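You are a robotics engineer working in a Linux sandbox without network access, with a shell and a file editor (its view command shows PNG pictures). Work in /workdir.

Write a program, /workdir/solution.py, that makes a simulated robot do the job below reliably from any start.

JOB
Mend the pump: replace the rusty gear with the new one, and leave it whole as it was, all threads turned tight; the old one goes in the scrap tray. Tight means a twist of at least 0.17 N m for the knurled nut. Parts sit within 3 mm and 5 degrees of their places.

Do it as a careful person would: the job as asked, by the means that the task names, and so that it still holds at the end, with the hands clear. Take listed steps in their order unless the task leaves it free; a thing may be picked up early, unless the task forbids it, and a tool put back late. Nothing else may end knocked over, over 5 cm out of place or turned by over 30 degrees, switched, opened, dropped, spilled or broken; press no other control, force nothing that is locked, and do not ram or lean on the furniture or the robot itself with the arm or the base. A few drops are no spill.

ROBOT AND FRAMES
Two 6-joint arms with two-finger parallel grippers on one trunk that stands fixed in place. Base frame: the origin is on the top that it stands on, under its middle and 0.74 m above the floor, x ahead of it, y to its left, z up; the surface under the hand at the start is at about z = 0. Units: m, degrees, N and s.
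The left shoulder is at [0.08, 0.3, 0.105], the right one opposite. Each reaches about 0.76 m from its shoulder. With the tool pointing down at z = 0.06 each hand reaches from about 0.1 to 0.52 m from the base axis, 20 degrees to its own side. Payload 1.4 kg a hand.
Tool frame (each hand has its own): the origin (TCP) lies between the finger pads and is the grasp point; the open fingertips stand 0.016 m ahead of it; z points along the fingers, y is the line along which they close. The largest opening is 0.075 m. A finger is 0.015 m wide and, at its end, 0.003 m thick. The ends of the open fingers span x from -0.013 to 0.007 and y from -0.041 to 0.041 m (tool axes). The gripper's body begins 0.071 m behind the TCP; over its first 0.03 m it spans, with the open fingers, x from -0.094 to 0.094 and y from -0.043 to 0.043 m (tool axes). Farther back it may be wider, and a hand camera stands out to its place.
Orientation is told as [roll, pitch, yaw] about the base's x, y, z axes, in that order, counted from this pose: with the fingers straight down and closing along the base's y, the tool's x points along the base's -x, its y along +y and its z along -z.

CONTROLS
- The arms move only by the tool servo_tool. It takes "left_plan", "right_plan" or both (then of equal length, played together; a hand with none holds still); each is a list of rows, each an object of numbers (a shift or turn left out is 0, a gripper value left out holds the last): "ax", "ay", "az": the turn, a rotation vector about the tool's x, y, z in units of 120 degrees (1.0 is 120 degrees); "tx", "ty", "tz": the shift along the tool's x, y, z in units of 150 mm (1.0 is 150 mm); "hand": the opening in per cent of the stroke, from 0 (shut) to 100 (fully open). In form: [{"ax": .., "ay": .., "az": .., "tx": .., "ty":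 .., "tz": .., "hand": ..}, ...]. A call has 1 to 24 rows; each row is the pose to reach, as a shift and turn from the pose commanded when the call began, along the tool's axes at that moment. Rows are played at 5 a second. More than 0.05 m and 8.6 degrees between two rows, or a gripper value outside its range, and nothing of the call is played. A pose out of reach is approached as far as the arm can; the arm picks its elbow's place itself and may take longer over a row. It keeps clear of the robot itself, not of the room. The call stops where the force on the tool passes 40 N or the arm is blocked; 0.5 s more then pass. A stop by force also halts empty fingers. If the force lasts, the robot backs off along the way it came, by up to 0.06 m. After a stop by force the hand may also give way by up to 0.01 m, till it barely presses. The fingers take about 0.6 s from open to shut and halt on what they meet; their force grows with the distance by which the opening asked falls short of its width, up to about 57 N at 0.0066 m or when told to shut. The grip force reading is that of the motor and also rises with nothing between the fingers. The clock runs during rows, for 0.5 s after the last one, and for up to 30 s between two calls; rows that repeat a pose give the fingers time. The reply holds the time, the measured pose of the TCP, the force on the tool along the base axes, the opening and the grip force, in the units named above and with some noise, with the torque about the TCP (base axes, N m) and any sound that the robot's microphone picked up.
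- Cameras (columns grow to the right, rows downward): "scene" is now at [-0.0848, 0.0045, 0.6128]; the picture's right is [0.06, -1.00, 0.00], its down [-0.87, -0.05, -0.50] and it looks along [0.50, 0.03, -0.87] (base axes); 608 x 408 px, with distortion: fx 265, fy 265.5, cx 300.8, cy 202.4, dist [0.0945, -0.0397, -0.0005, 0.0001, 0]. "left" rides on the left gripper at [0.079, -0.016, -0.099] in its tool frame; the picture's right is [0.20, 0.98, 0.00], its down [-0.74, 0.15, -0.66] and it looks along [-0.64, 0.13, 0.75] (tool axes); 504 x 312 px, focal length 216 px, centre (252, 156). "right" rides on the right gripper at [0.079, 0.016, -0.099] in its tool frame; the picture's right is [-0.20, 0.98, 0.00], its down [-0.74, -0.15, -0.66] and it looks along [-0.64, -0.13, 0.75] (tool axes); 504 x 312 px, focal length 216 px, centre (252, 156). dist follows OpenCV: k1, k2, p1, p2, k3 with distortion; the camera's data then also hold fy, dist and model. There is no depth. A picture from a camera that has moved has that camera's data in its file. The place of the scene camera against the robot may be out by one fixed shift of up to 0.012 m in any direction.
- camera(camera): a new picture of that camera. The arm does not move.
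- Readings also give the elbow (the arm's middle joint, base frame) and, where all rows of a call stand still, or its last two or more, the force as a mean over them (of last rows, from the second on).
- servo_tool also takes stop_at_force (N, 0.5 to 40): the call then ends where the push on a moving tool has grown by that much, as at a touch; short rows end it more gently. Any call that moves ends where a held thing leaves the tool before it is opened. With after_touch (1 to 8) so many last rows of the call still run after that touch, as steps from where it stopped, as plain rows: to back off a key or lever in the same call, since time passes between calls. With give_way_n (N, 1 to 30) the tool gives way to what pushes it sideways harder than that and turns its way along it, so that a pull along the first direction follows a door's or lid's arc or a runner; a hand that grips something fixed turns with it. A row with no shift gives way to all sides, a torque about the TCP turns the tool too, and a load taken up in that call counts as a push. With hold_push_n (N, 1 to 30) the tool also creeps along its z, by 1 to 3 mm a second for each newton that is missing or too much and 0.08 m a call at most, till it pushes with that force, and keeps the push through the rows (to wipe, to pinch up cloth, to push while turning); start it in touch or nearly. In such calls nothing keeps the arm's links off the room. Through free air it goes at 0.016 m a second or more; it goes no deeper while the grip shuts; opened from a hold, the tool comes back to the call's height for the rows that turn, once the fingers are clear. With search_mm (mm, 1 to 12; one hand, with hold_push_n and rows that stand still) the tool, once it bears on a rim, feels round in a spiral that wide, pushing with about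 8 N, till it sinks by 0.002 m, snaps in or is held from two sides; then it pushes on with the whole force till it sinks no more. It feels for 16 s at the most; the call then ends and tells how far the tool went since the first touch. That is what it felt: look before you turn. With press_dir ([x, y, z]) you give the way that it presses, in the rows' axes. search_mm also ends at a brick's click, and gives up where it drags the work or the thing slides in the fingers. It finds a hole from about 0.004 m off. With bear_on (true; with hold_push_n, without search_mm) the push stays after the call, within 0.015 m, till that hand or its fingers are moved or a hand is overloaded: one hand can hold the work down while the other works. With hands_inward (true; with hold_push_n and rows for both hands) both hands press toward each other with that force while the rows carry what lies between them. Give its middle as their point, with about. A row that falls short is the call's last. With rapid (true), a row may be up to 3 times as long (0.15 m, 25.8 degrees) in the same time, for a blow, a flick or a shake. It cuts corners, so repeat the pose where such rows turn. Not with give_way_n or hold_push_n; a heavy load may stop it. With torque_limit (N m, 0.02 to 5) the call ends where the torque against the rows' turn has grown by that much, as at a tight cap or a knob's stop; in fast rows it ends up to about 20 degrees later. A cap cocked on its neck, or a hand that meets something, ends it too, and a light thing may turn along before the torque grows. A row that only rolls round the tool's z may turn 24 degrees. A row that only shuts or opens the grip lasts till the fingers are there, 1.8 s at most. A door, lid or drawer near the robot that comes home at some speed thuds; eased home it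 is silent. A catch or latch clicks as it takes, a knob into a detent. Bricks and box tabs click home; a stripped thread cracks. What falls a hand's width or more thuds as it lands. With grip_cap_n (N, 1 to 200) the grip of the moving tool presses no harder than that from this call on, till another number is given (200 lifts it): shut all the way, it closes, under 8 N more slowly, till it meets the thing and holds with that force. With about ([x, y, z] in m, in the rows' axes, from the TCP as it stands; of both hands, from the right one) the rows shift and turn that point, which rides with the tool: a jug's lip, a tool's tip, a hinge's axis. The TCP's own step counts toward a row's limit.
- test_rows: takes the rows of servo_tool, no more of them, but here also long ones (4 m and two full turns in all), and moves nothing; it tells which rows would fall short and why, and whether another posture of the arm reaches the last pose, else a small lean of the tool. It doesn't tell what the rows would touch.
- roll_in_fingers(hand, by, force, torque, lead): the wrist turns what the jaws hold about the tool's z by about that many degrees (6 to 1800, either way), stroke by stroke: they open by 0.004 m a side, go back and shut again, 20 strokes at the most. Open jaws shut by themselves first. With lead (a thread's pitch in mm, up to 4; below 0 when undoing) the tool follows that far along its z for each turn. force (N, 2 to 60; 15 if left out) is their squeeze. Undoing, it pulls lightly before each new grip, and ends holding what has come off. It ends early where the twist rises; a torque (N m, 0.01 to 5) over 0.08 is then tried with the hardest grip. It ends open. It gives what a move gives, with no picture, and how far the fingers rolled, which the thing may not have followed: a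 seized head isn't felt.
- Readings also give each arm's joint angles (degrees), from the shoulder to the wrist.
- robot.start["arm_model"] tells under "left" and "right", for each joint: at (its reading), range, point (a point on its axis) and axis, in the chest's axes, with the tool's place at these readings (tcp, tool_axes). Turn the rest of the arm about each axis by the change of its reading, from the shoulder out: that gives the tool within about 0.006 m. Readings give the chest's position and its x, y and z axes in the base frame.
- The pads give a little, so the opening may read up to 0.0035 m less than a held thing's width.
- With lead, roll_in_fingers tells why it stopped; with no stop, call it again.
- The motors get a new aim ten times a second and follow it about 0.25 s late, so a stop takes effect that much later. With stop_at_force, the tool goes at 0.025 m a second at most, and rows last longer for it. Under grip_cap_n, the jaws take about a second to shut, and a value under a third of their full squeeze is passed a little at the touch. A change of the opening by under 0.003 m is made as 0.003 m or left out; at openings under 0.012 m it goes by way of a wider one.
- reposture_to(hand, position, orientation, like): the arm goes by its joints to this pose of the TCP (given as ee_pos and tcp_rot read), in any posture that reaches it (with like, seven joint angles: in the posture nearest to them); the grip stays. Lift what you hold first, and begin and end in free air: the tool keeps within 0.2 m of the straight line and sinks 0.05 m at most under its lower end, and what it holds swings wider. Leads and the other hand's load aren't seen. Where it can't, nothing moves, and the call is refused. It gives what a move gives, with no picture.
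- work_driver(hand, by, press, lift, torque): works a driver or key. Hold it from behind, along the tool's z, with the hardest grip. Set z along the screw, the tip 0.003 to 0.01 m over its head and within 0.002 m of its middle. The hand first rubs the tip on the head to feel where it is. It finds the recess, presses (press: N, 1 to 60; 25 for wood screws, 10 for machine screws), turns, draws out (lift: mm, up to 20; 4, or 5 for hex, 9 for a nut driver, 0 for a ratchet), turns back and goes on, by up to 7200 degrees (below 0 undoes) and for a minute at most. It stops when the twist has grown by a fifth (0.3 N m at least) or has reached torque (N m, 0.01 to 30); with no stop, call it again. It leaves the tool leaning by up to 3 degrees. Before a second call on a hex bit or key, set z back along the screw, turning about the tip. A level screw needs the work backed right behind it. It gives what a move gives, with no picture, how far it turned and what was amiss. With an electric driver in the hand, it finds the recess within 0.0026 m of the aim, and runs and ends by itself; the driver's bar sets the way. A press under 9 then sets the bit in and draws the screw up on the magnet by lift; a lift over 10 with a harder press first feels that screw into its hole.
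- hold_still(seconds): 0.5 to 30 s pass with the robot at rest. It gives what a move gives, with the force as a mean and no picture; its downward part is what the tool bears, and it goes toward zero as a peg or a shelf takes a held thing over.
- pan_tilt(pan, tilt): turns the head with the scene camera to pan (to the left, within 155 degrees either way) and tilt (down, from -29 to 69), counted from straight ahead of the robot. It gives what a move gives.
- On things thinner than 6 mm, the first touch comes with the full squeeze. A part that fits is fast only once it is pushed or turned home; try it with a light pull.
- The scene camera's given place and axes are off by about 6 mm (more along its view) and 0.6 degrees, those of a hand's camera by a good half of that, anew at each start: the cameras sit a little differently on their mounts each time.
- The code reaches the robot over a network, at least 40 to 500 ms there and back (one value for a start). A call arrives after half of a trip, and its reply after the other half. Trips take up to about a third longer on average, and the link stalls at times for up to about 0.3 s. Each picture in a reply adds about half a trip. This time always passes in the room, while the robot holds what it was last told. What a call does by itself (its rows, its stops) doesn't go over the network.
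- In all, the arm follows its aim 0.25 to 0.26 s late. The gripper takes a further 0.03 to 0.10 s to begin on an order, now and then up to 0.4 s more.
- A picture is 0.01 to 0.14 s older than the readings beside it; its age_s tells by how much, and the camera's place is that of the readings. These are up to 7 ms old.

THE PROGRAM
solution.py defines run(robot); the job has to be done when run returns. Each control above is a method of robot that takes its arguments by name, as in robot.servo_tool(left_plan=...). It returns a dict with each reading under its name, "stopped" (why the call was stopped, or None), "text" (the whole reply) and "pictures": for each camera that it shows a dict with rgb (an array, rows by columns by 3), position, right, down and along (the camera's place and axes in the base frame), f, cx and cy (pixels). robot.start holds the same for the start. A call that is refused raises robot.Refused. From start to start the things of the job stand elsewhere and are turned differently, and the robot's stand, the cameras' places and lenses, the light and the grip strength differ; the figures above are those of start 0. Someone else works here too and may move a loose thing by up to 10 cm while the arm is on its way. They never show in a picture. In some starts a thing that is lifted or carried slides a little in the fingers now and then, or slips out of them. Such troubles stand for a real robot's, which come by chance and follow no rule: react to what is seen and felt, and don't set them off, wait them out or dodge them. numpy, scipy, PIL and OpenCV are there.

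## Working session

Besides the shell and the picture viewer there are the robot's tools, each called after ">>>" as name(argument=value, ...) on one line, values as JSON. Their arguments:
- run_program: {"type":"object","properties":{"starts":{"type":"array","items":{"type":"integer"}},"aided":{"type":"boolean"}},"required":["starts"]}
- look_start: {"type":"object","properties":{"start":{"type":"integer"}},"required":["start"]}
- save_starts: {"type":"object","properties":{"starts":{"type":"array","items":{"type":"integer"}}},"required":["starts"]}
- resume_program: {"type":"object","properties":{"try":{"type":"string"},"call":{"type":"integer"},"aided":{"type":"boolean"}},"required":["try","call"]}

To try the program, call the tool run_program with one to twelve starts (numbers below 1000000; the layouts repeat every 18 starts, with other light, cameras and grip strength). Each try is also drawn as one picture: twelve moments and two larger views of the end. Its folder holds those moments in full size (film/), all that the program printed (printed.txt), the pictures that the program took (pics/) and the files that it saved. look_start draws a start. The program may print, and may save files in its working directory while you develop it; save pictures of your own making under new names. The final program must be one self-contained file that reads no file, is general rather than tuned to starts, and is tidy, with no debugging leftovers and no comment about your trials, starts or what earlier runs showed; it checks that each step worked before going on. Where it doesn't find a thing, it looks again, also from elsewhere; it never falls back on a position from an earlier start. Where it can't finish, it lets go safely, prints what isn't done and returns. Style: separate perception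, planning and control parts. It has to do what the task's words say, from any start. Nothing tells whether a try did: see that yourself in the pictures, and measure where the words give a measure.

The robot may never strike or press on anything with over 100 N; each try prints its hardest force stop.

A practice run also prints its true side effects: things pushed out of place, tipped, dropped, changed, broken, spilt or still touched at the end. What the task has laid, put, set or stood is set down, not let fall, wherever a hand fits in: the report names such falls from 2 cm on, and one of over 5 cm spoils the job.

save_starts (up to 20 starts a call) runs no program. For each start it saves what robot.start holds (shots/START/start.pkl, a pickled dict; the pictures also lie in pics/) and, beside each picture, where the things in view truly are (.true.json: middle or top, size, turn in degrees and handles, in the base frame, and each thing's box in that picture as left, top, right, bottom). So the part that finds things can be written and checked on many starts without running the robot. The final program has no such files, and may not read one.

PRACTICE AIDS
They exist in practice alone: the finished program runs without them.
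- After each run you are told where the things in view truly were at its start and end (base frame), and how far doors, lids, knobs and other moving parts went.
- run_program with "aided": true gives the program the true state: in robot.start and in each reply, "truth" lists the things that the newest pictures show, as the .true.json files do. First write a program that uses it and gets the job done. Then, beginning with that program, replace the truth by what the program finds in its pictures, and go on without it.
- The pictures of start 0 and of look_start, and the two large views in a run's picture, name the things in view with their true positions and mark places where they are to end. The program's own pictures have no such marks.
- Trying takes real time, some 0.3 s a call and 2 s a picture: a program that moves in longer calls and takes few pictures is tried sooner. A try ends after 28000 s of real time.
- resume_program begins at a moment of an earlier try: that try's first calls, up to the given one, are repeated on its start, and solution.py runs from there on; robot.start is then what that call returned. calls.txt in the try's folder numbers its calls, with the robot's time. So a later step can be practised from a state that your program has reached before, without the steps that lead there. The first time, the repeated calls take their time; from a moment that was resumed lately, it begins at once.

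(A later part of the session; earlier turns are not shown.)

```bash
cd /workdir && cat src/a_math* src/b_shapes* src/c_models*
```

```text
import itertools
from collections import Counter, namedtuple
from functools import cached_property, lru_cache, partial

import cv2
import numpy as np
from scipy.spatial.transform import Rotation

MM = 0.001
DEG = np.pi / 180
UP = np.array([0.0, 0.0, 1.0])


# ======================================================================================
# Poses (4 x 4 matrices)
# ======================================================================================

def pose(position=(0, 0, 0), rotation=None):
    T = np.eye(4)
    T[:3, 3] = position
    if rotation is not None:
        T[:3, :3] = rotation
    return T


def turn(vector):
    return cv2.Rodrigues(np.asarray(vector, float))[0]


def turn_vector(rotation):
    return Rotation.from_matrix(rotation).as_rotvec()


def spin(angle):
    """Pose that only turns about z."""
    return pose(rotation=turn([0, 0, angle]))


def inv(T):
    return pose(-T[:3, :3].T @ T[:3, 3], T[:3, :3].T)


def apply(T, points):
    return np.asarray(points, float) @ T[:3, :3].T + T[:3, 3]


def twist_pose(twist):
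    return pose(twist[:3], turn(twist[3:]))


def gap(A, B):
    """Shift and turn (in the common frame's axes) that lead from pose A to pose B."""
    return np.r_[B[:3, 3] - A[:3, 3], turn_vector(B[:3, :3] @ A[:3, :3].T)]


def moved(T, shift=(0, 0, 0), by=(0, 0, 0)):
    """The pose shifted, and turned about its own origin, in the common frame's axes."""
    return pose(T[:3, 3] + shift, turn(by) @ T[:3, :3])


def yaw_of(T):
    return np.arctan2(T[1, 0] - T[0, 1], T[0, 0] + T[1, 1])


def tilt_of(T):
    return np.arccos(np.clip(T[2, 2], -1, 1))


def level(T, height=None):
    """The pose without its tilt, and at this height if one is given."""
    return pose([*T[:2, 3], T[2, 3] if height is None else height]) @ spin(yaw_of(T))


def wrap(angle, period=2 * np.pi):
    return (angle + period / 2) % period - period / 2


def norm(vector):
    return float(np.linalg.norm(vector))


def angle_between(first, second):
    return np.arccos(np.clip(first @ second, -1, 1))


def unit(vectors):
    return vectors / np.maximum(np.linalg.norm(vectors, axis=-1, keepdims=True), 1e-12)


TOOL_DOWN = np.diag([-1.0, 1.0, -1.0])


def pointing_down(position, yaw, pitch=0.0):
    """A tool pose with the fingers down, turned about the vertical and pitched about their closing line."""
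    return pose(position, turn(UP * yaw) @ TOOL_DOWN @ turn([0, pitch, 0]))


def heading(tool):
    return yaw_of(tool[:3, :3] @ TOOL_DOWN)


def backed(tool, distance):
    return tool @ pose([0, 0, -distance])


def read_pose(reply, side):
    """A hand's pose as its readings give it."""
    turned = Rotation.from_euler('xyz', reply[side + '_tcp_rot'], degrees=True).as_matrix()
    return pose(reply[side + '_ee_pos'], turned @ TOOL_DOWN)


# ======================================================================================
# Perception: shapes made of lofts, whose edges can be looked for in a picture
# ======================================================================================

def circle(radius, sides=24, centre=(0, 0), phase=0.0):
    angle = phase + np.arange(sides) * 2 * np.pi / sides
    return np.c_[np.cos(angle), np.sin(angle)] * radius + centre


def rounded(discs, steps=4):
    """Convex outline drawn round discs (x, y, radius) that are listed anticlockwise."""
    discs = np.array(discs, float)
    step = np.roll(discs, -1, 0) - discs
    leave = np.arctan2(step[:, 1], step[:, 0]) - np.arccos(-step[:, 2] / np.hypot(step[:, 0], step[:, 1]))
    points = []
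    for (x, y, radius), first, last in zip(discs, np.roll(leave, 1), leave):
        angle = first + np.linspace(0, (last - first) % (2 * np.pi), steps + 1)
        points.append(np.c_[x + radius * np.cos(angle), y + radius * np.sin(angle)])
    return np.vstack(points)


def box(half_x, half_y, centre=(0, 0)):
    return np.array([(half_x, -half_y), (half_x, half_y), (-half_x, half_y), (-half_x, -half_y)]) + centre


def toothed(teeth, flank):
    """Outline of a wheel with a tooth on +x; flank lists (radius, half width) from root to tip."""
    flank = np.array(flank, float)
    half = np.arcsin(flank[:, 1] / flank[:, 0])
    angle = (np.arange(teeth)[:, None] * 2 * np.pi / teeth + np.r_[-half, half[::-1]]).ravel()
    radius = np.tile(np.r_[flank[:, 0], flank[::-1, 0]], teeth)
    return np.c_[np.cos(angle), np.sin(angle)] * radius[:, None]


class Loft:
    """A solid between rings of corners (in mm). `show` names the edges worth looking for:
    t(op), b(ottom), s(ides). A hole only has the rim of its top; `hides` solids block the view."""

    def __init__(self, rings, show='tbs', hides=True, hole=False, weight=1.0):
        self.rings = np.array(rings, float) * MM
        self.show, self.hides, self.hole, self.weight = show, hides and not hole, hole, weight

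    def at(self, T):
        return Loft(apply(T, self.rings) / MM, self.show, self.hides, self.hole, self.weight)

    def faces(self):
        low, high = self.rings[:-1], self.rings[1:]
        sides = unit(np.cross(np.roll(high, -1, 1) - low, high - np.roll(low, -1, 1)))
        caps = [unit(np.cross(ring, np.roll(ring, -1, 0)).sum(0)) for ring in self.rings[[0, -1]]]
        return sides, -caps[0], caps[1]

    def planes(self):
        sides, bottom, top = self.faces()
        normals = np.vstack([sides.reshape(-1, 3), bottom, top])
        return np.c_[normals, -(self.rings.reshape(-1, 3) @ normals.T).max(0)]

    def edges(self):
        """Rows of: both ends, and the normals of the two faces that meet there."""
        sides, bottom, top = self.faces()
        rings, count, rows = self.rings, self.rings.shape[1], []
        for letter, ring, side, cap in (('b', rings[0], sides[0], bottom), ('t', rings[-1], sides[-1], top)):
            if letter in self.show:
                rows.append(np.c_[ring, np.roll(ring, -1, 0), -side if self.hole else side, np.tile(cap, (count, 1))])
        if 's' in self.show:
            rows += [np.c_[rings[k], rings[k + 1], sides[k], np.roll(sides[k], 1, 0)] for k in range(len(sides))]
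        return np.vstack(rows) if rows else np.zeros((0, 12))


def prism(outline, bottom, top, **options):
    return Loft([np.c_[outline, np.full(len(outline), z)] for z in (bottom, top)], **options)


def hole(outline, top, **options):
    return prism(outline, top - 1, top, show='t', hole=True, **options)


def pipe(outline, first_x, last_x, **options):
    """A prism along x with an outline in (y, z)."""
    return Loft([np.c_[np.full(len(outline), x), outline] for x in (first_x, last_x)], **options)


class Shape:
    """A rigid body: points along its edges, and the convex solids that hide what is behind them."""

    def __init__(self, lofts, spacing=1.5 * MM):
        self.lofts = lofts
        edges = [loft.edges() for loft in lofts]
        weight = np.concatenate([np.full(len(rows), loft.weight) for rows, loft in zip(edges, lofts)])
        edges = np.vstack(edges)
        run = edges[:, 3:6] - edges[:, :3]
        length = np.linalg.norm(run, axis=1)
        counts = np.ceil(length / spacing).astype(int)
        owner = np.repeat(np.arange(len(edges)), counts)
        share = np.concatenate([(np.arange(n) + 0.5) / max(n, 1) for n in counts])
        self.points = edges[owner, :3] + run[owner] * share[:, None]
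        self.steps = run[owner] / counts[owner, None]
        self.faces = edges[owner, 6:].reshape(-1, 2, 3)
        self.crease = np.einsum('ij,ij->i', self.faces[:, 0], self.faces[:, 1]) < 0.7
        self.weights = weight[owner]
        self.corners = np.vstack([loft.rings.reshape(-1, 3) for loft in lofts])
        self.bounds = self.corners.min(0), self.corners.max(0)
        self.solids = []
        for loft in lofts:
            if loft.hides:
                corners = loft.rings.reshape(-1, 3)
                middle = (corners.min(0) + corners.max(0)) / 2
                self.solids.append((loft.planes(), middle, np.linalg.norm(corners - middle, axis=1).max()))

    @cached_property
    def skin(self):
        """Points on all of its edges, for keeping clear of other bodies."""
        points = Shape([Loft(loft.rings / MM) for loft in self.lofts if not loft.hole], 4 * MM).points
        return points[np.unique(np.round(points / (3 * MM)), axis=0, return_index=True)[1]]

    def distances(self, points):
        """About how far each point (in the shape's frame) is from its solids."""
        return np.min([(points @ planes[:, :3].T + planes[:, 3]).max(1) for planes, _, _ in self.solids], 0)

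    def distance(self, points, limit):
        """About how near the points (in the shape's frame) come to its solids, `limit` at most."""
        points = points[((points > self.bounds[0] - max(limit, 0)) & (points < self.bounds[1] + max(limit, 0))).all(1)]
        if not len(points):
            return limit
        for planes, middle, radius in self.solids:
            near = points[((points - middle) ** 2).sum(1) < (radius + max(limit, 0)) ** 2]
            if len(near):
                limit = min(limit, (near @ planes[:, :3].T + planes[:, 3]).max(1).min())
        return limit

    def hides(self, eye, points, grow):
        """Which points (in the shape's frame) can't be seen from the eye, the solids grown by so much."""
        hidden = np.zeros(len(points), bool)
        rays = points - eye
        ways = unit(rays)
        for planes, middle, radius in self.solids:
            along = ways @ (middle - eye)
            near = np.flatnonzero(~hidden & (norm(middle - eye) ** 2 - along ** 2 < (radius + abs(grow)) ** 2))
            if len(near):
                slope = rays[near] @ planes[:, :3].T
                slope[np.abs(slope) < 1e-12] = 1e-12
                crossing = (grow - planes[:, 3] - planes[:, :3] @ eye) / slope
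                enter = np.where(slope < 0, crossing, 0).max(1)
                leave = np.where(slope > 0, crossing, 1).min(1)
                hidden[near] = (enter < np.minimum(leave, 1))
        return hidden


# ======================================================================================
# Perception: the things of the job (mm). A part's frame is at the middle of its underside;
# the pump's frame is on the bench under its middle, y toward the drive shaft.
# ======================================================================================

def lozenge(half_width, shoulder, shoulder_radius, end, end_radius):
    x = half_width - shoulder_radius
    return rounded([(x, -shoulder, shoulder_radius), (x, shoulder, shoulder_radius), (0, end, end_radius),
                    (-x, shoulder, shoulder_radius), (-x, -shoulder, shoulder_radius), (0, -end, end_radius)], 5)


QUADRANTS = ((1, -1), (1, 1), (-1, 1), (-1, -1))
FOOT_Y = {'left': 0.3, 'right': -0.3}
STUD_Y, SHAFT_Y = 50.0, 15.0
BODY_OUTLINE = lozenge(25.1, 22.6, 19, 50.4, 13)
GEAR_OUTLINE = toothed(10, [(11.3, 2.4), (15, 2.25), (17.8, 0.85)])


def cavity_outline(radius):
    angle = np.linspace(-1, 1, 25)[:-1] * (np.pi - np.arccos(SHAFT_Y / radius))
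    half = np.c_[-radius * np.sin(angle), SHAFT_Y + radius * np.cos(angle)]
    return np.vstack([half, -half])


def housing_lofts():
    return [
        prism(rounded([(57 * a, 87.2 * b, 8) for a, b in QUADRANTS]), 0, 6.8),
        *[prism(circle(5.9, 6, (52.3 * a, 82.5 * b), np.pi / 2), 6.8, 10.5, show='t') for a, b in QUADRANTS],
        prism(box(39.9, 33.8), 6.8, 14),
        *[prism(circle(3.9, 6, (33.2 * a, 26.2 * b), np.pi / 2), 14, 16.8, show='t') for a, b in QUADRANTS],
        prism(BODY_OUTLINE, 6.8, 45.7, hides=False),
        prism(BODY_OUTLINE, 6.8, 44, show=''),
        hole(cavity_outline(18.2), 45.7),
        *[prism(circle(3.5, 16, (0, y)), 45.7, 73.2) for y in (STUD_Y, -STUD_Y)],
        prism(circle(5.9, 20, (0, SHAFT_Y)), 45.7, 75.5),
        prism(circle(4.7, 20, (0, SHAFT_Y)), 75.5, 84.3, show='ts'),
        pipe(circle(9, 16, (0, 26.2)), -40.2, 38.2, show='s'),
        pipe(circle(9.05, 6, (0, 26.2)), -48, -40.2),
        pipe(circle(9.7, 6, (0, 26.2)), 38.2, 44.7),
        pipe(circle(5, 12, (0, 26.2)), 44.7, 59.7)]


def teeth_lofts():
    return [prism(GEAR_OUTLINE, 0, 19.9, show='t', hides=False),
            prism(GEAR_OUTLINE, 0, 19.9, show='bs', hides=False, weight=0.5),
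            prism(circle(11.3, 10, phase=np.pi / 10), 0, 19.9, show=''),
            *[prism(GEAR_OUTLINE[6 * k:6 * k + 6], 0, 19.9, show='') for k in range(10)]]


def gear_lofts():
    return [*teeth_lofts(), prism(circle(5.9), 19.9, 33.2)]


def plate_lofts():
    return [prism(lozenge(28.2, 24.8, 7.7, 50.2, 13.3), 0, 4.6),
            *[hole(circle(radius, 20, (0, sign * y)), 4.6)
              for radius, y in ((4.5, STUD_Y), (6.2, SHAFT_Y)) for sign in (1, -1)]]


def cover_lofts():
    return [prism(BODY_OUTLINE, 0, 9.6),
            prism(circle(11.9, 24, (0, SHAFT_Y)), 9.6, 21.5),
            prism(circle(9, 24, (0, -SHAFT_Y)), 9.6, 15.5),
            hole(circle(6, 20, (0, SHAFT_Y)), 21.5),
            *[hole(circle(4.3, 20, (0, y)), 9.6) for y in (STUD_Y, -STUD_Y)]]


def nut_lofts():
    return [prism(circle(8.7), 0, 12.4, show='bs'), prism(circle(12.95, 32), 12.4, 23.9), hole(circle(4.1, 16), 23.9)]


def sprocket_lofts():
    return [prism(circle(10.65), 0, 10.2),
            hole(circle(5, 20), 10.2),
            prism(toothed(12, [(13.9, 2.6), (17.75, 0.9)]), 3, 6.9, show='t', hides=False),
            prism(circle(14.5, 12), 3, 6.6, show='')]


def rest_lofts():
    return [prism(box(80.2, 55.2), 0, 6.7), *[prism(box(76, 3.8, (0, y)), 6.7, 17) for y in (32.3, -32.3)]]


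def tray_lofts():
    walls = [box(75, 1.5, (0, 58.5 * sign)) for sign in (1, -1)] + [box(1.5, 60, (73.5 * sign, 0)) for sign in (1, -1)]
    return [prism(box(75, 60), 0, 30, hides=False), hole(box(72, 57), 30), *[prism(wall, 0, 30, show='') for wall in walls]]


def leaflet_lofts():
    """The leaflet's stand; its frame is at the middle of its front foot, x toward its back."""
    return [Loft([np.c_[box(97, 211, (97, 0)), np.zeros(4)], np.c_[box(5, 211, (130, 0)), np.full(4, 265)]])]


def finger_lofts(sign):
    """A finger whose pad is at y = 0 of the tool frame; sections are (z, back x, front x, inner y, outer y)."""
    sections = [(16, -3.6, 6.3, 0.1, 2.8), (8.65, -10, 6.7, -0.1, 3.9), (-11.15, -27.4, 7.1, 0.7, 7.1),
                (-49.3, -59.6, 8.4, 2.6, 21.7), (-65, -55, 8, 4, 25)]
    rings = []
    for z, back, front, inner, outer in sections:
        low, high = sorted((sign * inner, sign * outer))
        rings.append([(front, low, z), (front, high, z), (back, high, z), (back, low, z)])
    return [Loft([rings[k + 1], rings[k]], show=show) for k, show in enumerate(('ts', 's', 's', ''))]


def placed(lofts, T):
    return [loft.at(T) for loft in lofts]


@lru_cache(maxsize=64)
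def gripper_shape(opening):
    return Shape([*placed(finger_lofts(-1), pose([0, -opening / 2, 0])),
                  *placed(finger_lofts(1), pose([0, opening / 2, 0])),
                  prism(box(52, 68, (-41, 0)), -110, -63, show=''),
                  prism(box(96, 44), -135, -100, show='', hides=False),
                  prism(box(17, 35, (79, 0)), -116, -82, show='', hides=False)])


def limb(first, last, radius):
    """A rough round bar between two points (all in m)."""
    run = np.asarray(last) - first
    axis = np.cross(UP, unit(run))
    T = pose(first, turn(unit(axis) * np.arctan2(norm(axis), unit(run)[2])))
    return prism(circle(radius / MM, 8), -0.6 * radius / MM, (norm(run) + 0.6 * radius) / MM).at(T)


def robot_shape(reply, sides):
    """The robot's mast, its arms' feet, and these arms as far as their grippers, in the base frame."""
    lofts = [prism(circle(55, 8), 0, 60), limb([0, 0, 0.06], [-0.1, 0, 0.4], 0.035)]
    for y in FOOT_Y.values():
        lofts += [prism(box(45, 105, (60, y / MM)), 0, 10), limb([0.06, y, 0], [0.06, y, 0.1], 0.06)]
    for side in sides:
        tool, elbow = read_pose(reply, side), reply[side + '_elbow']
        wrist = apply(tool, [-0.044, 0, -0.2])
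        lofts += [limb([0.08, FOOT_Y[side], 0.105], elbow, 0.045), limb(elbow, wrist, 0.055),
                  limb(wrist, apply(tool, [-0.044, 0, -0.1]), 0.06), prism(box(45, 50, (-25, 0)), -70, 20).at(tool)]
    return Shape(lofts, 20 * MM)


STEEL, RUST, BRASS, BLUE = (-0.17, -0.22), (0.2, 0), (0.04, 0.42), (-0.46, -0.5)
RED, TAN, WHITE = (0.72, -0.05), (0.02, 0.14), (-0.18, -0.25)


class Thing:
    """`tint` is its (red, yellow) against the bench's wood; it looks the same after a turn by `period` degrees; it
    counts as seen where a fit scores `good_fit`."""

    def __init__(self, name, lofts, tint, period=360, good_fit=0.33, spacing=1.5 * MM):
        self.name, self.lofts, self.period, self.good_fit = name, lofts, period * DEG, good_fit
        self.tint, self.is_steel = np.array(tint), tint == STEEL
        self.shape = Shape(lofts, spacing)
        corners = self.shape.corners
        self.half = np.abs(corners[:, :2]).max(0)
        self.radius, self.height = np.hypot(*corners[:, :2].T).max(), corners[:, 2].max()
        self.middle = np.array([0, 0, self.height / 2])
        self.place = None


class Pinch:
    """A way to hold a part (mm): the fingers close along its x (a round part's: any radius) or its z on a point
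    where it is `width` wide, and which then lies `depth` ahead of the TCP."""

    def __init__(self, point, axis, width, depth):
        self.point, self.axis, self.width, self.depth = np.array(point) * MM, axis, width * MM, depth * MM
        self.wide, self.snug = self.width + 15 * MM, self.width + 9 * MM       # openings with much and with little room
        self.tcp = self.point + UP * self.depth                                # for a tool that points straight down

    def fits(self, opening):
        """Whether shut fingers that stand so far apart can be holding it."""
        return max(0.4 * MM, self.width - 5.5 * MM) < opening < self.width + 2 * MM


class Part(Thing):
    """A part of the pump (mm and degrees). `seat` is its place there, which fits it again after a turn by `key`; it
    enters with its underside at the height `mouth`, in the first of its pinches, the tool best at the heading
    `approach`. Turned over about the height `waist` it looks much the same, and quite the same if `two_faced`."""

    def __init__(self, name, lofts, tint, period, good_fit, seat, key, mouth, approach, pinches, waist, two_faced=False):
        super().__init__(name, lofts, tint, period, good_fit)
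        self.seat, self.key, self.mouth, self.approach = pose(np.array(seat) * MM), key * DEG, mouth * MM, approach * DEG
        self.pinches = [Pinch(*values) for values in pinches]
        self.pinch = self.pinches[0]
        self.turned_over = pose(UP * 2 * waist * MM, np.diag([-1.0, 1.0, -1.0]))
        self.is_round, self.two_faced = period < 90, two_faced
        self.mounted, self.rise = True, 0.0     # whether it is on its pins, and how far above its seat
        self.fallen = False                     # whether it may lie otherwise than upright
        self.last_at = None                     # where its middle last was, while it has no place
        self.misses = []                        # where the fingers did not find it

    def lose(self, place):
        self.mounted, self.fallen, self.place, self.last_at = False, True, None, apply(place, self.middle)


def gear(name, tint):
    return Part(name, gear_lofts(), tint, period=36, good_fit=0.34, seat=(0, -SHAFT_Y, 26), key=36, mouth=46, approach=-36,
                pinches=[((0, 0, 27), 'x', 12, 10.5), ((0, 0, 10), 'x', 35, 7), ((0, 0, 16.6), 'z', 33.2, 7)], waist=10)


def wear_plate():
    pinches = [((0, y, 2.3), 'x', 56.5, 7.5) for y in (0, 14, -14)]
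    pinches += [((x, y, 2.3), 'z', 4.6, 8) for x, y in ((20, 0), (-20, 0), (0, 35), (0, -35))]
    return Part('wear plate', plate_lofts(), BRASS, period=180, good_fit=0.5, seat=(0, 0, 46), key=180, mouth=86,
                approach=-90, pinches=pinches, waist=2.3, two_faced=True)


def cover():
    pinches = [((0, y, 5), 'x', 50.5, 12.5) for y in (3, 14, -14)]
    pinches += [((x, y, 4.8), 'z', 9.6, 10) for x, y in ((19, 0), (-19, 0), (0, 42), (0, -42))]
    return Part('cover', cover_lofts(), BLUE, period=360, good_fit=0.45, seat=(0, 0, 51), key=360, mouth=86,
                approach=-90, pinches=pinches, waist=4.8)


def nut(name, y):
    return Part(name, nut_lofts(), STEEL, period=0, good_fit=0.48, seat=(0, y, 61), key=15, mouth=73.5, approach=60,
                pinches=[((0, 0, 18), 'x', 25.5, 10), ((0, 0, 6), 'x', 17.4, 10), ((0, 0, 12), 'z', 23.9, 7)],
                waist=18.15)


def sprocket():
    return Part('sprocket', sprocket_lofts(), STEEL, period=30, good_fit=0.35, seat=(0, SHAFT_Y, 74), key=360, mouth=86,
                approach=-90, pinches=[((0, 0, 5), 'x', 34.5, 11), ((0, 0, 5.1), 'z', 10.2, 7)], waist=5.1, two_faced=True)


SPROCKET_HUB = Pinch((0, 0, 8.6), 'x', 21.3, 14.6)      # the fingertips stand on the teeth, so they cannot slide down


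class Bench:
    """What is known to stand where. A part is mounted in the pump, or has a place, or is in the hand or lost."""

    def __init__(self):
        self.old_gear, self.new_gear = gear('rusty gear', RUST), gear('new gear', STEEL)
        self.plate, self.cover, self.sprocket = wear_plate(), cover(), sprocket()
        self.nuts = [nut('first nut', STUD_Y), nut('second nut', -STUD_Y)]
        self.parts = [self.old_gear, self.new_gear, self.plate, self.cover, *self.nuts, self.sprocket]
        self.new_gear.mounted = False
        self.shapes = {}
        self.pump = Thing('pump', self.pump_shape().lofts, BLUE)
        self.pump_mean = None       # the pump's pose over all sightings; pump.place is that of the latest
        self.drive_gear = Thing('drive gear', teeth_lofts(), STEEL, 36)
        self.tray = Thing('scrap tray', tray_lofts(), RED, 180, 0.38, 3 * MM)
        self.rest = Thing('ribbed rest', rest_lofts(), TAN, 180, 0.35, 3 * MM)
        self.leaflet = Thing('leaflet', leaflet_lofts(), WHITE, spacing=20 * MM)
        self.robot = []

    def pump_shape(self, without=None):
        """The housing with what is mounted on it."""
        parts = [part for part in self.parts[2:] if part.mounted and part is not without]
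        key = tuple(part.name for part in parts)
        if key not in self.shapes:
            self.shapes[key] = Shape(housing_lofts() + [loft for part in parts for loft in placed(part.lofts, part.seat)])
        return self.shapes[key]

    def loose_things(self, without=None):
        return [thing for thing in (self.tray, self.rest, *(part for part in self.parts if not part.mounted))
                if thing.place is not None and thing is not without]

    def loose_parts(self, without=None):
        return [thing for thing in self.loose_things(without) if thing in self.parts]

    def supports(self, without=None):
        """(shape, pose) of everything on which a part could lie."""
        pump = [] if self.pump.place is None or without is self.pump else [(self.pump_shape(without), self.pump.place)]
        return pump + [(thing.shape, thing.place) for thing in self.loose_things(without)]

    def walls(self):
        return self.robot + ([] if self.leaflet.place is None else [(self.leaflet.shape, self.leaflet.place)])

    def bodies(self, without=None):
        """(shape, pose) of everything that is in the way."""
        return self.supports(without) + self.walls()

    def in_tray(self, part):
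        if part.place is None or self.tray.place is None:
            return False
        middle = apply(inv(self.tray.place) @ part.place, part.middle)
        return bool((np.abs(middle) < (*(self.tray.half - 10 * MM), self.tray.height)).all())
```

```bash
cd /workdir && cat src/d_view.py src/d_z_find.py
```

```text
# ======================================================================================
# Perception: fitting shapes to a picture
# ======================================================================================

EDGE_PIXELS = 10.0      # so many pixels of an edge count as one independent measurement
FARTHEST = 60           # pixels by which a shape can be slid over the picture


class View:
    """One picture. Poses here are in the camera's frame (x right, y down, z ahead); `place` is the camera's own."""

    def __init__(self, picture, wood=None):
        self.rgb = np.asarray(picture['rgb'])[..., :3].astype(np.float32)
        self.height, self.width = self.rgb.shape[:2]
        self.focal = np.array([picture['f'], picture.get('fy', picture['f'])])
        self.centre = np.array([picture['cx'], picture['cy']]) - 0.5
        self.dist = np.array(picture['dist'], float) if picture.get('dist') is not None else None
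        axes = np.array([picture['right'], picture['down'], picture['along']], float).T
        self.place = pose(picture['position'], Rotation.from_matrix(axes).as_matrix())
        self.blockers = []
        self.maps = {}
        soft = np.log(cv2.GaussianBlur(self.rgb, (0, 0), 0.7) + 14)
        light = soft.mean(2)
        tint = cv2.GaussianBlur(np.dstack([soft[..., 0] - soft[..., 2], soft[..., 1] - light]), (0, 0), 0.5)
        self.tones = np.dstack([light, 1.3 * tint])
        soft = np.log(cv2.GaussianBlur(self.rgb, (0, 0), 1.0) + 6)
        self.colours = np.dstack([soft[..., 0] - soft[..., 1], soft[..., 1] - soft[..., 2], soft.mean(2)])
        self.wood = self.find_wood() if wood is None else wood
        self.colours -= self.wood

    def find_wood(self):
        """The bench's colour (red, yellow, light) in this camera."""
        colours = self.colours.reshape(-1, 3)
        brown = ((colours[:, :2] > (0.08, 0.12)) & (colours[:, :2] < (0.4, 0.55))).all(1)
        return np.median(colours[brown], 0) if brown.any() else np.float32([0.18, 0.29, 4.4])

    def project(self, points):
        flat = points[..., :2] / np.maximum(points[..., 2:], 1e-3)
        if self.dist is not None:
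            r2 = np.minimum((flat ** 2).sum(-1, keepdims=True), 2.5)
            flat = flat * (1 + r2 * (self.dist[0] + r2 * (self.dist[1] + r2 * self.dist[4])))
        return flat * self.focal + self.centre

    def rays(self, pixels):
        wanted = (np.asarray(pixels, float) - self.centre) / self.focal
        flat = wanted
        for _ in range(0 if self.dist is None else 8):
            r2 = np.minimum((flat ** 2).sum(-1, keepdims=True), 2.5)
            flat = wanted / (1 + r2 * (self.dist[0] + r2 * (self.dist[1] + r2 * self.dist[4])))
        return np.concatenate([flat, np.ones_like(flat[..., :1])], -1)

    def inside(self, pixels, border=3):
        return ((pixels >= border) & (pixels <= np.array([self.width, self.height]) - 1 - border)).all(-1)

    def sample(self, image, pixels):
        pixels = np.asarray(pixels, np.float32)
        grid = pixels.reshape(len(pixels), -1, 2)
        values = cv2.remap(image, grid, None, cv2.INTER_LINEAR, borderMode=cv2.BORDER_REPLICATE)
        return values.reshape(pixels.shape[:-1] + image.shape[2:])

    def hidden(self, points, bodies, grow):
        result = np.zeros(len(points), bool)
        for shape, T in bodies:
            back = inv(T)
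            result |= shape.hides(back[:3, 3], apply(back, points), grow)
        return result

    def visible(self, shape, T, others=(), blockers=True):
        """Indices of the shape's edge points that show in the picture."""
        eye = inv(T)[:3, 3]
        front = np.einsum('ikj,ij->ik', shape.faces, eye - shape.points) > 0
        index = np.flatnonzero((front[:, 0] != front[:, 1]) | (shape.crease & front[:, 0]))
        points = apply(T, shape.points[index])
        keep = (points[:, 2] > 0.02) & self.inside(self.project(points))
        index, points = index[keep], points[keep]
        hidden = self.hidden(points, [(shape, T), *others], -0.25 * MM)
        if blockers:
            hidden |= self.hidden(points, self.blockers, 1.0 * MM)
        return index[~hidden]

    def outline(self, shape, T, index):
        """Points, pixels, edge normals in the picture and weights (edge length in pixels)."""
        points = apply(T, shape.points[index])
        pixels = self.project(points)
        run = self.project(points + shape.steps[index] @ T[:3, :3].T) - pixels
        length = np.maximum(np.hypot(*run.T), 1e-6)
        normals = np.c_[run[:, 1], -run[:, 0]] / length[:, None]
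        return points, pixels, normals, np.minimum(length, 3) * shape.weights[index]

    def edge_peaks(self, pixels, normals, reach):
        """Along each normal: offsets (px) and strengths (0 to 1) of the changes of tone."""
        offsets = np.arange(-reach - 2, reach + 3, dtype=float)
        line = pixels[:, None] + offsets[None, :, None] * normals[:, None]
        along = np.c_[-normals[:, 1], normals[:, 0]][:, None] * 0.8
        before, after = self.sample(self.tones, line - along), self.sample(self.tones, line + along)
        tones = (before + after) / 2
        across = np.linalg.norm(tones[:, 2:] - tones[:, :-2], axis=2) / 2
        lengthwise = np.linalg.norm(after - before, axis=2)[:, 2:-2] / 1.6
        low, mid, high = across[:, :-2], across[:, 1:-1], across[:, 2:]
        peak = (mid >= low) & (mid > high)
        shift = np.where(peak, 0.5 * (low - high) / np.minimum(low - 2 * mid + high, -1e-9), 0)
        square = mid ** 2 / (mid ** 2 + lengthwise ** 2 + 1e-9)
        return offsets[2:-2] + shift, peak * mid ** 2 / (mid ** 2 + 0.04 ** 2) * square ** 3

    def match(self, pixels, normals, spread):
        """The likeliest edge near each point: its offset along the normal, and the trust in it."""
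        offsets, strength = self.edge_peaks(pixels, normals, int(np.ceil(2.2 * spread)))
        belief = strength * np.exp(-0.5 * (offsets / spread) ** 2)
        best = belief.argmax(1)
        rows = np.arange(len(best))
        return offsets[rows, best], belief[rows, best]

    def slopes(self, points, pixels, normals, frame):
        """How far each point moves along its normal for a shift and turn of the body in `frame`."""
        flat = points[:, :2] / points[:, 2:]
        scaled = normals * self.focal
        pull = np.c_[scaled, -(scaled * flat).sum(1)] / points[:, 2:]
        return np.c_[pull @ frame[:3, :3], np.cross(points - frame[:3, 3], pull) @ frame[:3, :3]]

    @cached_property
    def gradients(self):
        """The products xx, yy and xy of the tones' slopes."""
        dx = cv2.Sobel(self.tones, -1, 1, 0, scale=0.125)
        dy = cv2.Sobel(self.tones, -1, 0, 1, scale=0.125)
        return (dx * dx).sum(2), (dy * dy).sum(2), (dx * dy).sum(2)

    @cached_property
    def grain(self):
        """Like the gradients, but all clear edges count alike."""
        xx, yy, xy = self.gradients
        return cv2.GaussianBlur(np.dstack([xx, yy, xy]) / (xx + yy + 0.06 ** 2)[..., None], (0, 0), 1.2)

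    def edge_maps(self, blur):
        """Edge strength for each of eight directions, spread out by so many pixels, with a blank border."""
        if blur not in self.maps:
            xx, yy, xy = self.gradients
            energy = xx + yy + 1e-9
            maps = []
            for angle in np.arange(8) * np.pi / 8:
                c, s = np.cos(angle), np.sin(angle)
                share = (c * c * xx + 2 * c * s * xy + s * s * yy) / energy
                strength = (share ** 6 * energy / (energy + 0.05 ** 2)).astype(np.float32)
                maps.append(cv2.GaussianBlur(strength, (0, 0), blur))
            maps = np.array(maps)
            self.maps[blur] = np.pad(maps - 0.6 * maps.mean(0), ((0, 0), (FARTHEST, FARTHEST), (FARTHEST, FARTHEST)))
        return self.maps[blur]

    def sweep(self, shape, T, reach, others=(), blur=1.2, count=3, blockers=True):
        """Slides the shape over the picture by up to `reach` pixels; returns the best (score, pixel shift)."""
        index = self.visible(shape, T, others, blockers)
        if len(index) < 8:
            return []
        _, pixels, normals, weights = self.outline(shape, T, index[::1 + len(index) // 400])
        kind = np.round(np.arctan2(normals[:, 1], normals[:, 0]) / (np.pi / 8)).astype(int) % 8
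        reach = min(reach, FARTHEST)
        maps, size = self.edge_maps(blur)[:, FARTHEST - reach:, FARTHEST - reach:], 2 * reach + 1
        total = np.zeros((size, size), np.float32)
        for (u, v), k, weight in zip(np.round(pixels).astype(int).tolist(), kind.tolist(), (weights / weights.sum()).tolist()):
            total += weight * maps[k, v:v + size, u:u + size]
        rows, columns = np.nonzero(total >= cv2.dilate(total, np.ones((7, 7), np.uint8)))
        order = np.argsort(-total[rows, columns])[:count]
        return [(float(total[rows[k], columns[k]]), np.array([columns[k], rows[k]]) - reach) for k in order]

    def score(self, shape, T, index):
        """The share of the shape's visible outline that has an edge under it."""
        if len(index) < 8:
            return 0.0
        _, pixels, normals, weights = self.outline(shape, T, index)
        return float(self.match(pixels, normals, 0.8)[1] @ weights / weights.sum())

    def silhouette(self, bodies):
        """1 for the pixels that show these bodies."""
        mask = np.zeros((self.height, self.width), np.uint8)
        for shape, T in bodies:
            for loft in shape.lofts:
                corners = apply(T, loft.rings.reshape(-1, 3))
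                if loft.hides and corners[:, 2].min() > 5 * MM:
                    cv2.fillConvexPoly(mask, cv2.convexHull(np.round(self.project(corners)).astype(np.int32)), 1)
        return mask

    def tint_of(self, shape, T):
        """The (red, yellow) that shows inside the shape's outline; None if it is hidden."""
        mask = cv2.erode(self.silhouette([(shape, T)]) & (1 - self.silhouette(self.blockers)), np.ones((3, 3)))
        return np.median(self.colours[mask > 0], 0)[:2] if mask.sum() > 20 else None

    def pull(self, shape, T, index, frame, spread):
        """Normal equations for the shift and turn in `frame` that brings the shape's points onto edges."""
        if len(index) < 8:
            return np.zeros((6, 6)), np.zeros(6)
        points, pixels, normals, weights = self.outline(shape, T, index)
        offsets, trust = self.match(pixels, normals, spread)
        slopes = self.slopes(points, pixels, normals, frame)
        weighted = slopes.T * (trust * weights / (EDGE_PIXELS * spread ** 2))
        return weighted @ slopes, weighted @ offsets

    def fit(self, shape, expected, frame, doubt, others=(), start=None, spreads=(2.5, 1.5, 1.0, 0.7), blockers=True):
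        """Moves the shape onto the picture's edges. `doubt` is how far it may be from `expected`
        (shifts along, and turns about, the axes of `frame`). Returns its pose and score."""
        T = expected if start is None else start
        change = inv(frame) @ T @ inv(expected) @ frame
        twist = np.r_[change[:3, 3], turn_vector(change[:3, :3])]
        index = []
        for stage, spread in enumerate(spreads):
            if stage % 2 == 0:
                index = self.visible(shape, T, others, blockers)
            for _ in range(3):
                stiffness, force = self.pull(shape, T, index, pose(apply(frame, twist[:3]), frame[:3, :3]), spread)
                twist = twist + np.linalg.solve(stiffness + np.diag(doubt ** -2.0), force - twist / doubt ** 2)
                T = frame @ twist_pose(twist) @ inv(frame) @ expected
        return T, self.score(shape, T, index)

    def search(self, shape, guesses, reach, fitter, others=(), blur=1.5, tries=3, blockers=True):
        """Sweeps each guessed pose over the picture and refines the best hits with fitter(T, pixel shift)."""
        hits = [(score, k, shift) for k, T in enumerate(guesses)
                for score, shift in self.sweep(shape, T, reach, others, blur, 2, blockers)]
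        hits.sort(key=lambda hit: -hit[0])
        fits = [fitter(guesses[k], shift) for _, k, shift in hits[:tries]]
        return max(fits, key=lambda fit: fit[1], default=(guesses[0], 0.0))

    def swung(self, T, shift, anchor=(0, 0, 0)):
        """The pose swung round the camera so that its anchor point moves by `shift` pixels."""
        point = apply(T, anchor)
        return pose(rotation=turn(np.cross(unit(point), unit(self.rays(self.project(point) + shift))))) @ T

    def slid(self, T, shift, normal, anchor=(0, 0, 0)):
        """The pose slid in a plane so that its anchor point moves by `shift` pixels."""
        point = apply(T, anchor)
        ray = self.rays(self.project(point) + shift)
        return moved(T, ray * (point @ normal) / (ray @ normal) - point)


# ======================================================================================
# Perception: finding things on the bench. Poses here are in the base frame.
# ======================================================================================

CELL = 3 * MM
GRID = np.dstack(np.meshgrid(np.arange(0.08, 0.62, CELL), np.arange(-0.45, 0.56, CELL), indexing='ij'))


def in_camera(view, bodies):
    back = inv(view.place)
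    return [(shape, back @ T) for shape, T in bodies]


def from_above(view, height, bodies=()):
    """The pixels of a level grid at this height, and which of them show neither a known body nor the robot."""
    points = apply(inv(view.place), np.dstack([GRID, np.full(GRID.shape[:2], height)]))
    pixels = view.project(points)
    shown = (points[..., 2] > 0.05) & view.inside(pixels)
    on_bench = points[shown] * view.place[2, 3] / (view.place[2, 3] - height)
    shown[shown] = ~view.hidden(on_bench, view.blockers + in_camera(view, bodies), 3 * MM)
    return pixels, shown


def hints(view, thing, bodies=(), count=4):
    """Places (x, y) where a patch of the thing's size stands out, the likeliest first: by its tint, or, as steel
    mirrors the colours round it, by edges that run all ways."""
    pixels, shown = from_above(view, 0.6 * thing.height, bodies)
    size = np.sqrt(thing.half.prod()) / CELL

    def mean(values, spread, floor):
        share = cv2.GaussianBlur(shown.astype(float), (0, 0), spread)
        return cv2.GaussianBlur(values * shown, (0, 0), spread) / np.maximum(share, floor)

    if thing.is_steel:
        xx, yy, xy = (mean(values, 0.8 * size, 0.7) for values in view.sample(view.grain, pixels).transpose(2, 0, 1))
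        response = 2 * ((xx + yy) / 2 - np.hypot((xx - yy) / 2, xy))
    else:
        colours = view.sample(view.colours, pixels)[..., :2]
        along = colours @ thing.tint / norm(thing.tint) ** 2
        aside = np.linalg.norm(colours - along[..., None] * thing.tint, axis=2)
        likeness = np.clip(1.6 * along - 0.5, 0, 1) * np.exp(-(aside / (0.06 + 0.3 * norm(thing.tint))) ** 2)
        response = mean(likeness, 0.5 * size, 0.7) - 1.3 * mean(likeness, 1.5 * size, 0.3)
    peaks = (response >= cv2.dilate(response, np.ones((9, 9)))) & (response > 0.08)
    return GRID[peaks][np.argsort(-response[peaks])[:count]]


def locate(view, thing, guesses, bodies=(), reach=15 * MM, loose=2 * MM, tries=3):
    """Fits a thing that stands near one of the guessed poses, its height out by `loose`. Returns pose and score."""
    back, others = inv(view.place), in_camera(view, bodies)
    doubt = np.r_[6 * MM, 6 * MM, loose, 0.4 * DEG, 0.4 * DEG, 7 * DEG]

    def fitter(T, shift):
        T = view.slid(T, shift, back[:3, 2], thing.middle)
        return view.fit(thing.shape, T, pose(T[:3, 3], back[:3, :3]), doubt, others)

    pixels = int(reach * view.focal[0] / norm(guesses[0][:3, 3] - view.place[:3, 3])) + 2
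    T, score = view.search(thing.shape, [back @ T for T in guesses], pixels, fitter, others, tries=tries)
    return view.place @ T, score


def every_yaw(thing, T):
    count = max(1, round(thing.period / min(10 * DEG, 4 * MM / thing.radius + 5 * DEG)))
    return [moved(T, by=UP * thing.period * k / count) for k in range(count)]


def discover(view, thing, bodies=(), heights=(0.0,), count=4):
    """Every (pose, score) at which the thing might stand in this picture, the best first."""
    found = []
    for x, y in hints(view, thing, bodies, count):
        guesses = [T for z in heights for T in every_yaw(thing, pose([x, y, z]))]
        found.append(locate(view, thing, guesses, bodies, 10 * MM + 0.3 * thing.radius))
    return sorted(found, key=lambda fit: -fit[1])


def find_leaflet(views):
    """The pose of the leaflet's foot: a long line with wood before it and white paper behind. None without one."""
    pale, wood = np.zeros((2, *GRID.shape[:2]), np.float32)
    for view in views:
        pixels, shown = from_above(view, 0.0)
        colours = view.sample(view.colours, pixels)
        pale[shown & (colours[..., 2] > 0.25) & (colours[..., 1] < -0.08)] = 1
        wood[shown & (np.abs(colours[..., :2]) < 0.1).all(2)] = 1
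    best, place = 0.3, None
    for yaw in np.arange(-40, 41, 2) * DEG:
        strip = np.zeros((2, 151, 151), np.float32)
        for layer, (first, last) in zip(strip, ((0.5, 4.5), (-4.5, -0.5))):
            corners = box((last - first) / 2, 70, ((last + first) / 2, 0)) @ spin(yaw)[:2, :2].T + 75
            cv2.fillConvexPoly(layer, np.round(corners[:, ::-1]).astype(np.int32), 1.0)
        behind, before = (cv2.filter2D(image, -1, layer / layer.sum(), borderType=cv2.BORDER_CONSTANT)
                          for image, layer in zip((pale - 0.5 * wood, wood), strip))
        response = behind * np.minimum(before + 0.3, 1)
        if response.max() > best:
            best = response.max()
            place = pose([*GRID.reshape(-1, 2)[response.argmax()], 0]) @ spin(yaw) @ pose([-CELL, 0, 0])
    return place


def find_mount(view, tool, opening):
    """The camera's true pose on the tool, from where the fingers show."""
    gripper, told = gripper_shape(opening), inv(view.place) @ tool
    doubt = np.r_[[4 * MM] * 3, [0.3 * DEG] * 3]

    def fitter(T, shift):
        return view.fit(gripper, told, np.eye(4), doubt, start=view.slid(T, shift, UP), spreads=(3, 2, 1.5, 1, 0.7))

    T, score = view.search(gripper, [moved(told, (0, 0, z * MM)) for z in (-5, 0, 5)], 18, fitter)
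    log('mount', score, mmdeg(gap(told, T)))  #dev
    return inv(T if score > 0.35 else told)


def fit_afresh(view, shape, expected, others=()):
    """Pose (in the camera) and score of a large body, while the camera's own pose is still rough."""
    told = inv(view.place) @ expected
    doubt = np.r_[[12 * MM] * 3, [4 * DEG] * 3]

    def fitter(T, shift):
        start = view.swung(T, shift, (0, 0, 0.04))
        return view.fit(shape, told, np.eye(4), doubt, others, start, spreads=(4, 3, 2, 1.5, 1, 0.7))

    guesses = [spin(roll * DEG) @ moved(told, told[:3, 3] * far) for roll in (-6, -2, 2, 6) for far in (-0.05, 0.05)]
    return view.search(shape, guesses, 55, fitter, others, blur=2.0, tries=4)


def fit_in_hand(view, part, hold):
    """Pose in the tool frame and score of a part that is thought to be held so; it may have slid."""
    expected = view.tool @ hold
    T, score = view.fit(part.shape, expected, view.tool, np.r_[1.5 * MM, 0.4 * MM, 0.8 * MM, 0.6 * DEG, 1.5 * DEG, 4 * DEG])
    doubt = np.r_[3 * MM, 0.5 * MM, 4 * MM, 0.8 * DEG, 6 * DEG, 8 * DEG]

    def fitter(guess, shift):
        start = view.slid(guess, shift, view.tool[:3, 0], part.middle)
        return view.fit(part.shape, expected, view.tool, doubt, start=start)

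    guesses = [view.tool @ pose(rotation=turn([0, pitch * DEG, 0])) @ hold for pitch in (-12, -6, 0, 6, 12)]
    slid, better = view.search(part.shape, guesses, 10, fitter)
    log('   in hand', part.name, score, mmdeg(gap(hold, inv(view.tool) @ T)), better, mmdeg(gap(hold, inv(view.tool) @ slid)))  #dev
    return (inv(view.tool) @ slid, better) if better > score + 0.12 else (inv(view.tool) @ T, score)


def rise_on_pump(view, part, bench, highest):
    """How far above its seat a part sits on its pins, how it is tilted there, and the fit's score."""
    others, seat = in_camera(view, [(bench.pump_shape(part), bench.pump.place)]), inv(view.place) @ bench.pump.place @ part.seat
    seats = every_yaw(part, np.eye(4)) if part.is_round else [np.eye(4)]
    poses = [seat @ pose(UP * z) @ turned for z in np.arange(-1 * MM, highest, 0.8 * MM) for turned in seats]
    T = max(poses, key=lambda T: view.score(part.shape, T, view.visible(part.shape, T, others)))
    doubt = np.r_[0.25 * MM, 0.25 * MM, 2 * MM, 1 * DEG, 1 * DEG, 3 * DEG]
    T, score = view.fit(part.shape, T, T, doubt, others, spreads=(1.5, 1.0, 0.7))
    return (inv(seat) @ T)[2, 3], tilt_of(inv(seat) @ T), score


def drive_gear_yaw(view, bench):
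    """How the drive gear is turned in the open pump, and the fit's score."""
    gear, pump = bench.drive_gear, inv(view.place) @ bench.pump.place
    others, doubt = [(bench.pump_shape(), pump)], np.r_[[0.3 * MM] * 3, 0.3 * DEG, 0.3 * DEG, 6 * DEG]
    guesses = [pump @ T for T in every_yaw(gear, pose([0, SHAFT_Y * MM, bench.new_gear.seat[2, 3]]))]
    T, score = max((view.fit(gear.shape, T, T, doubt, others) for T in guesses), key=lambda fit: fit[1])
    return yaw_of(inv(pump) @ T), score
```

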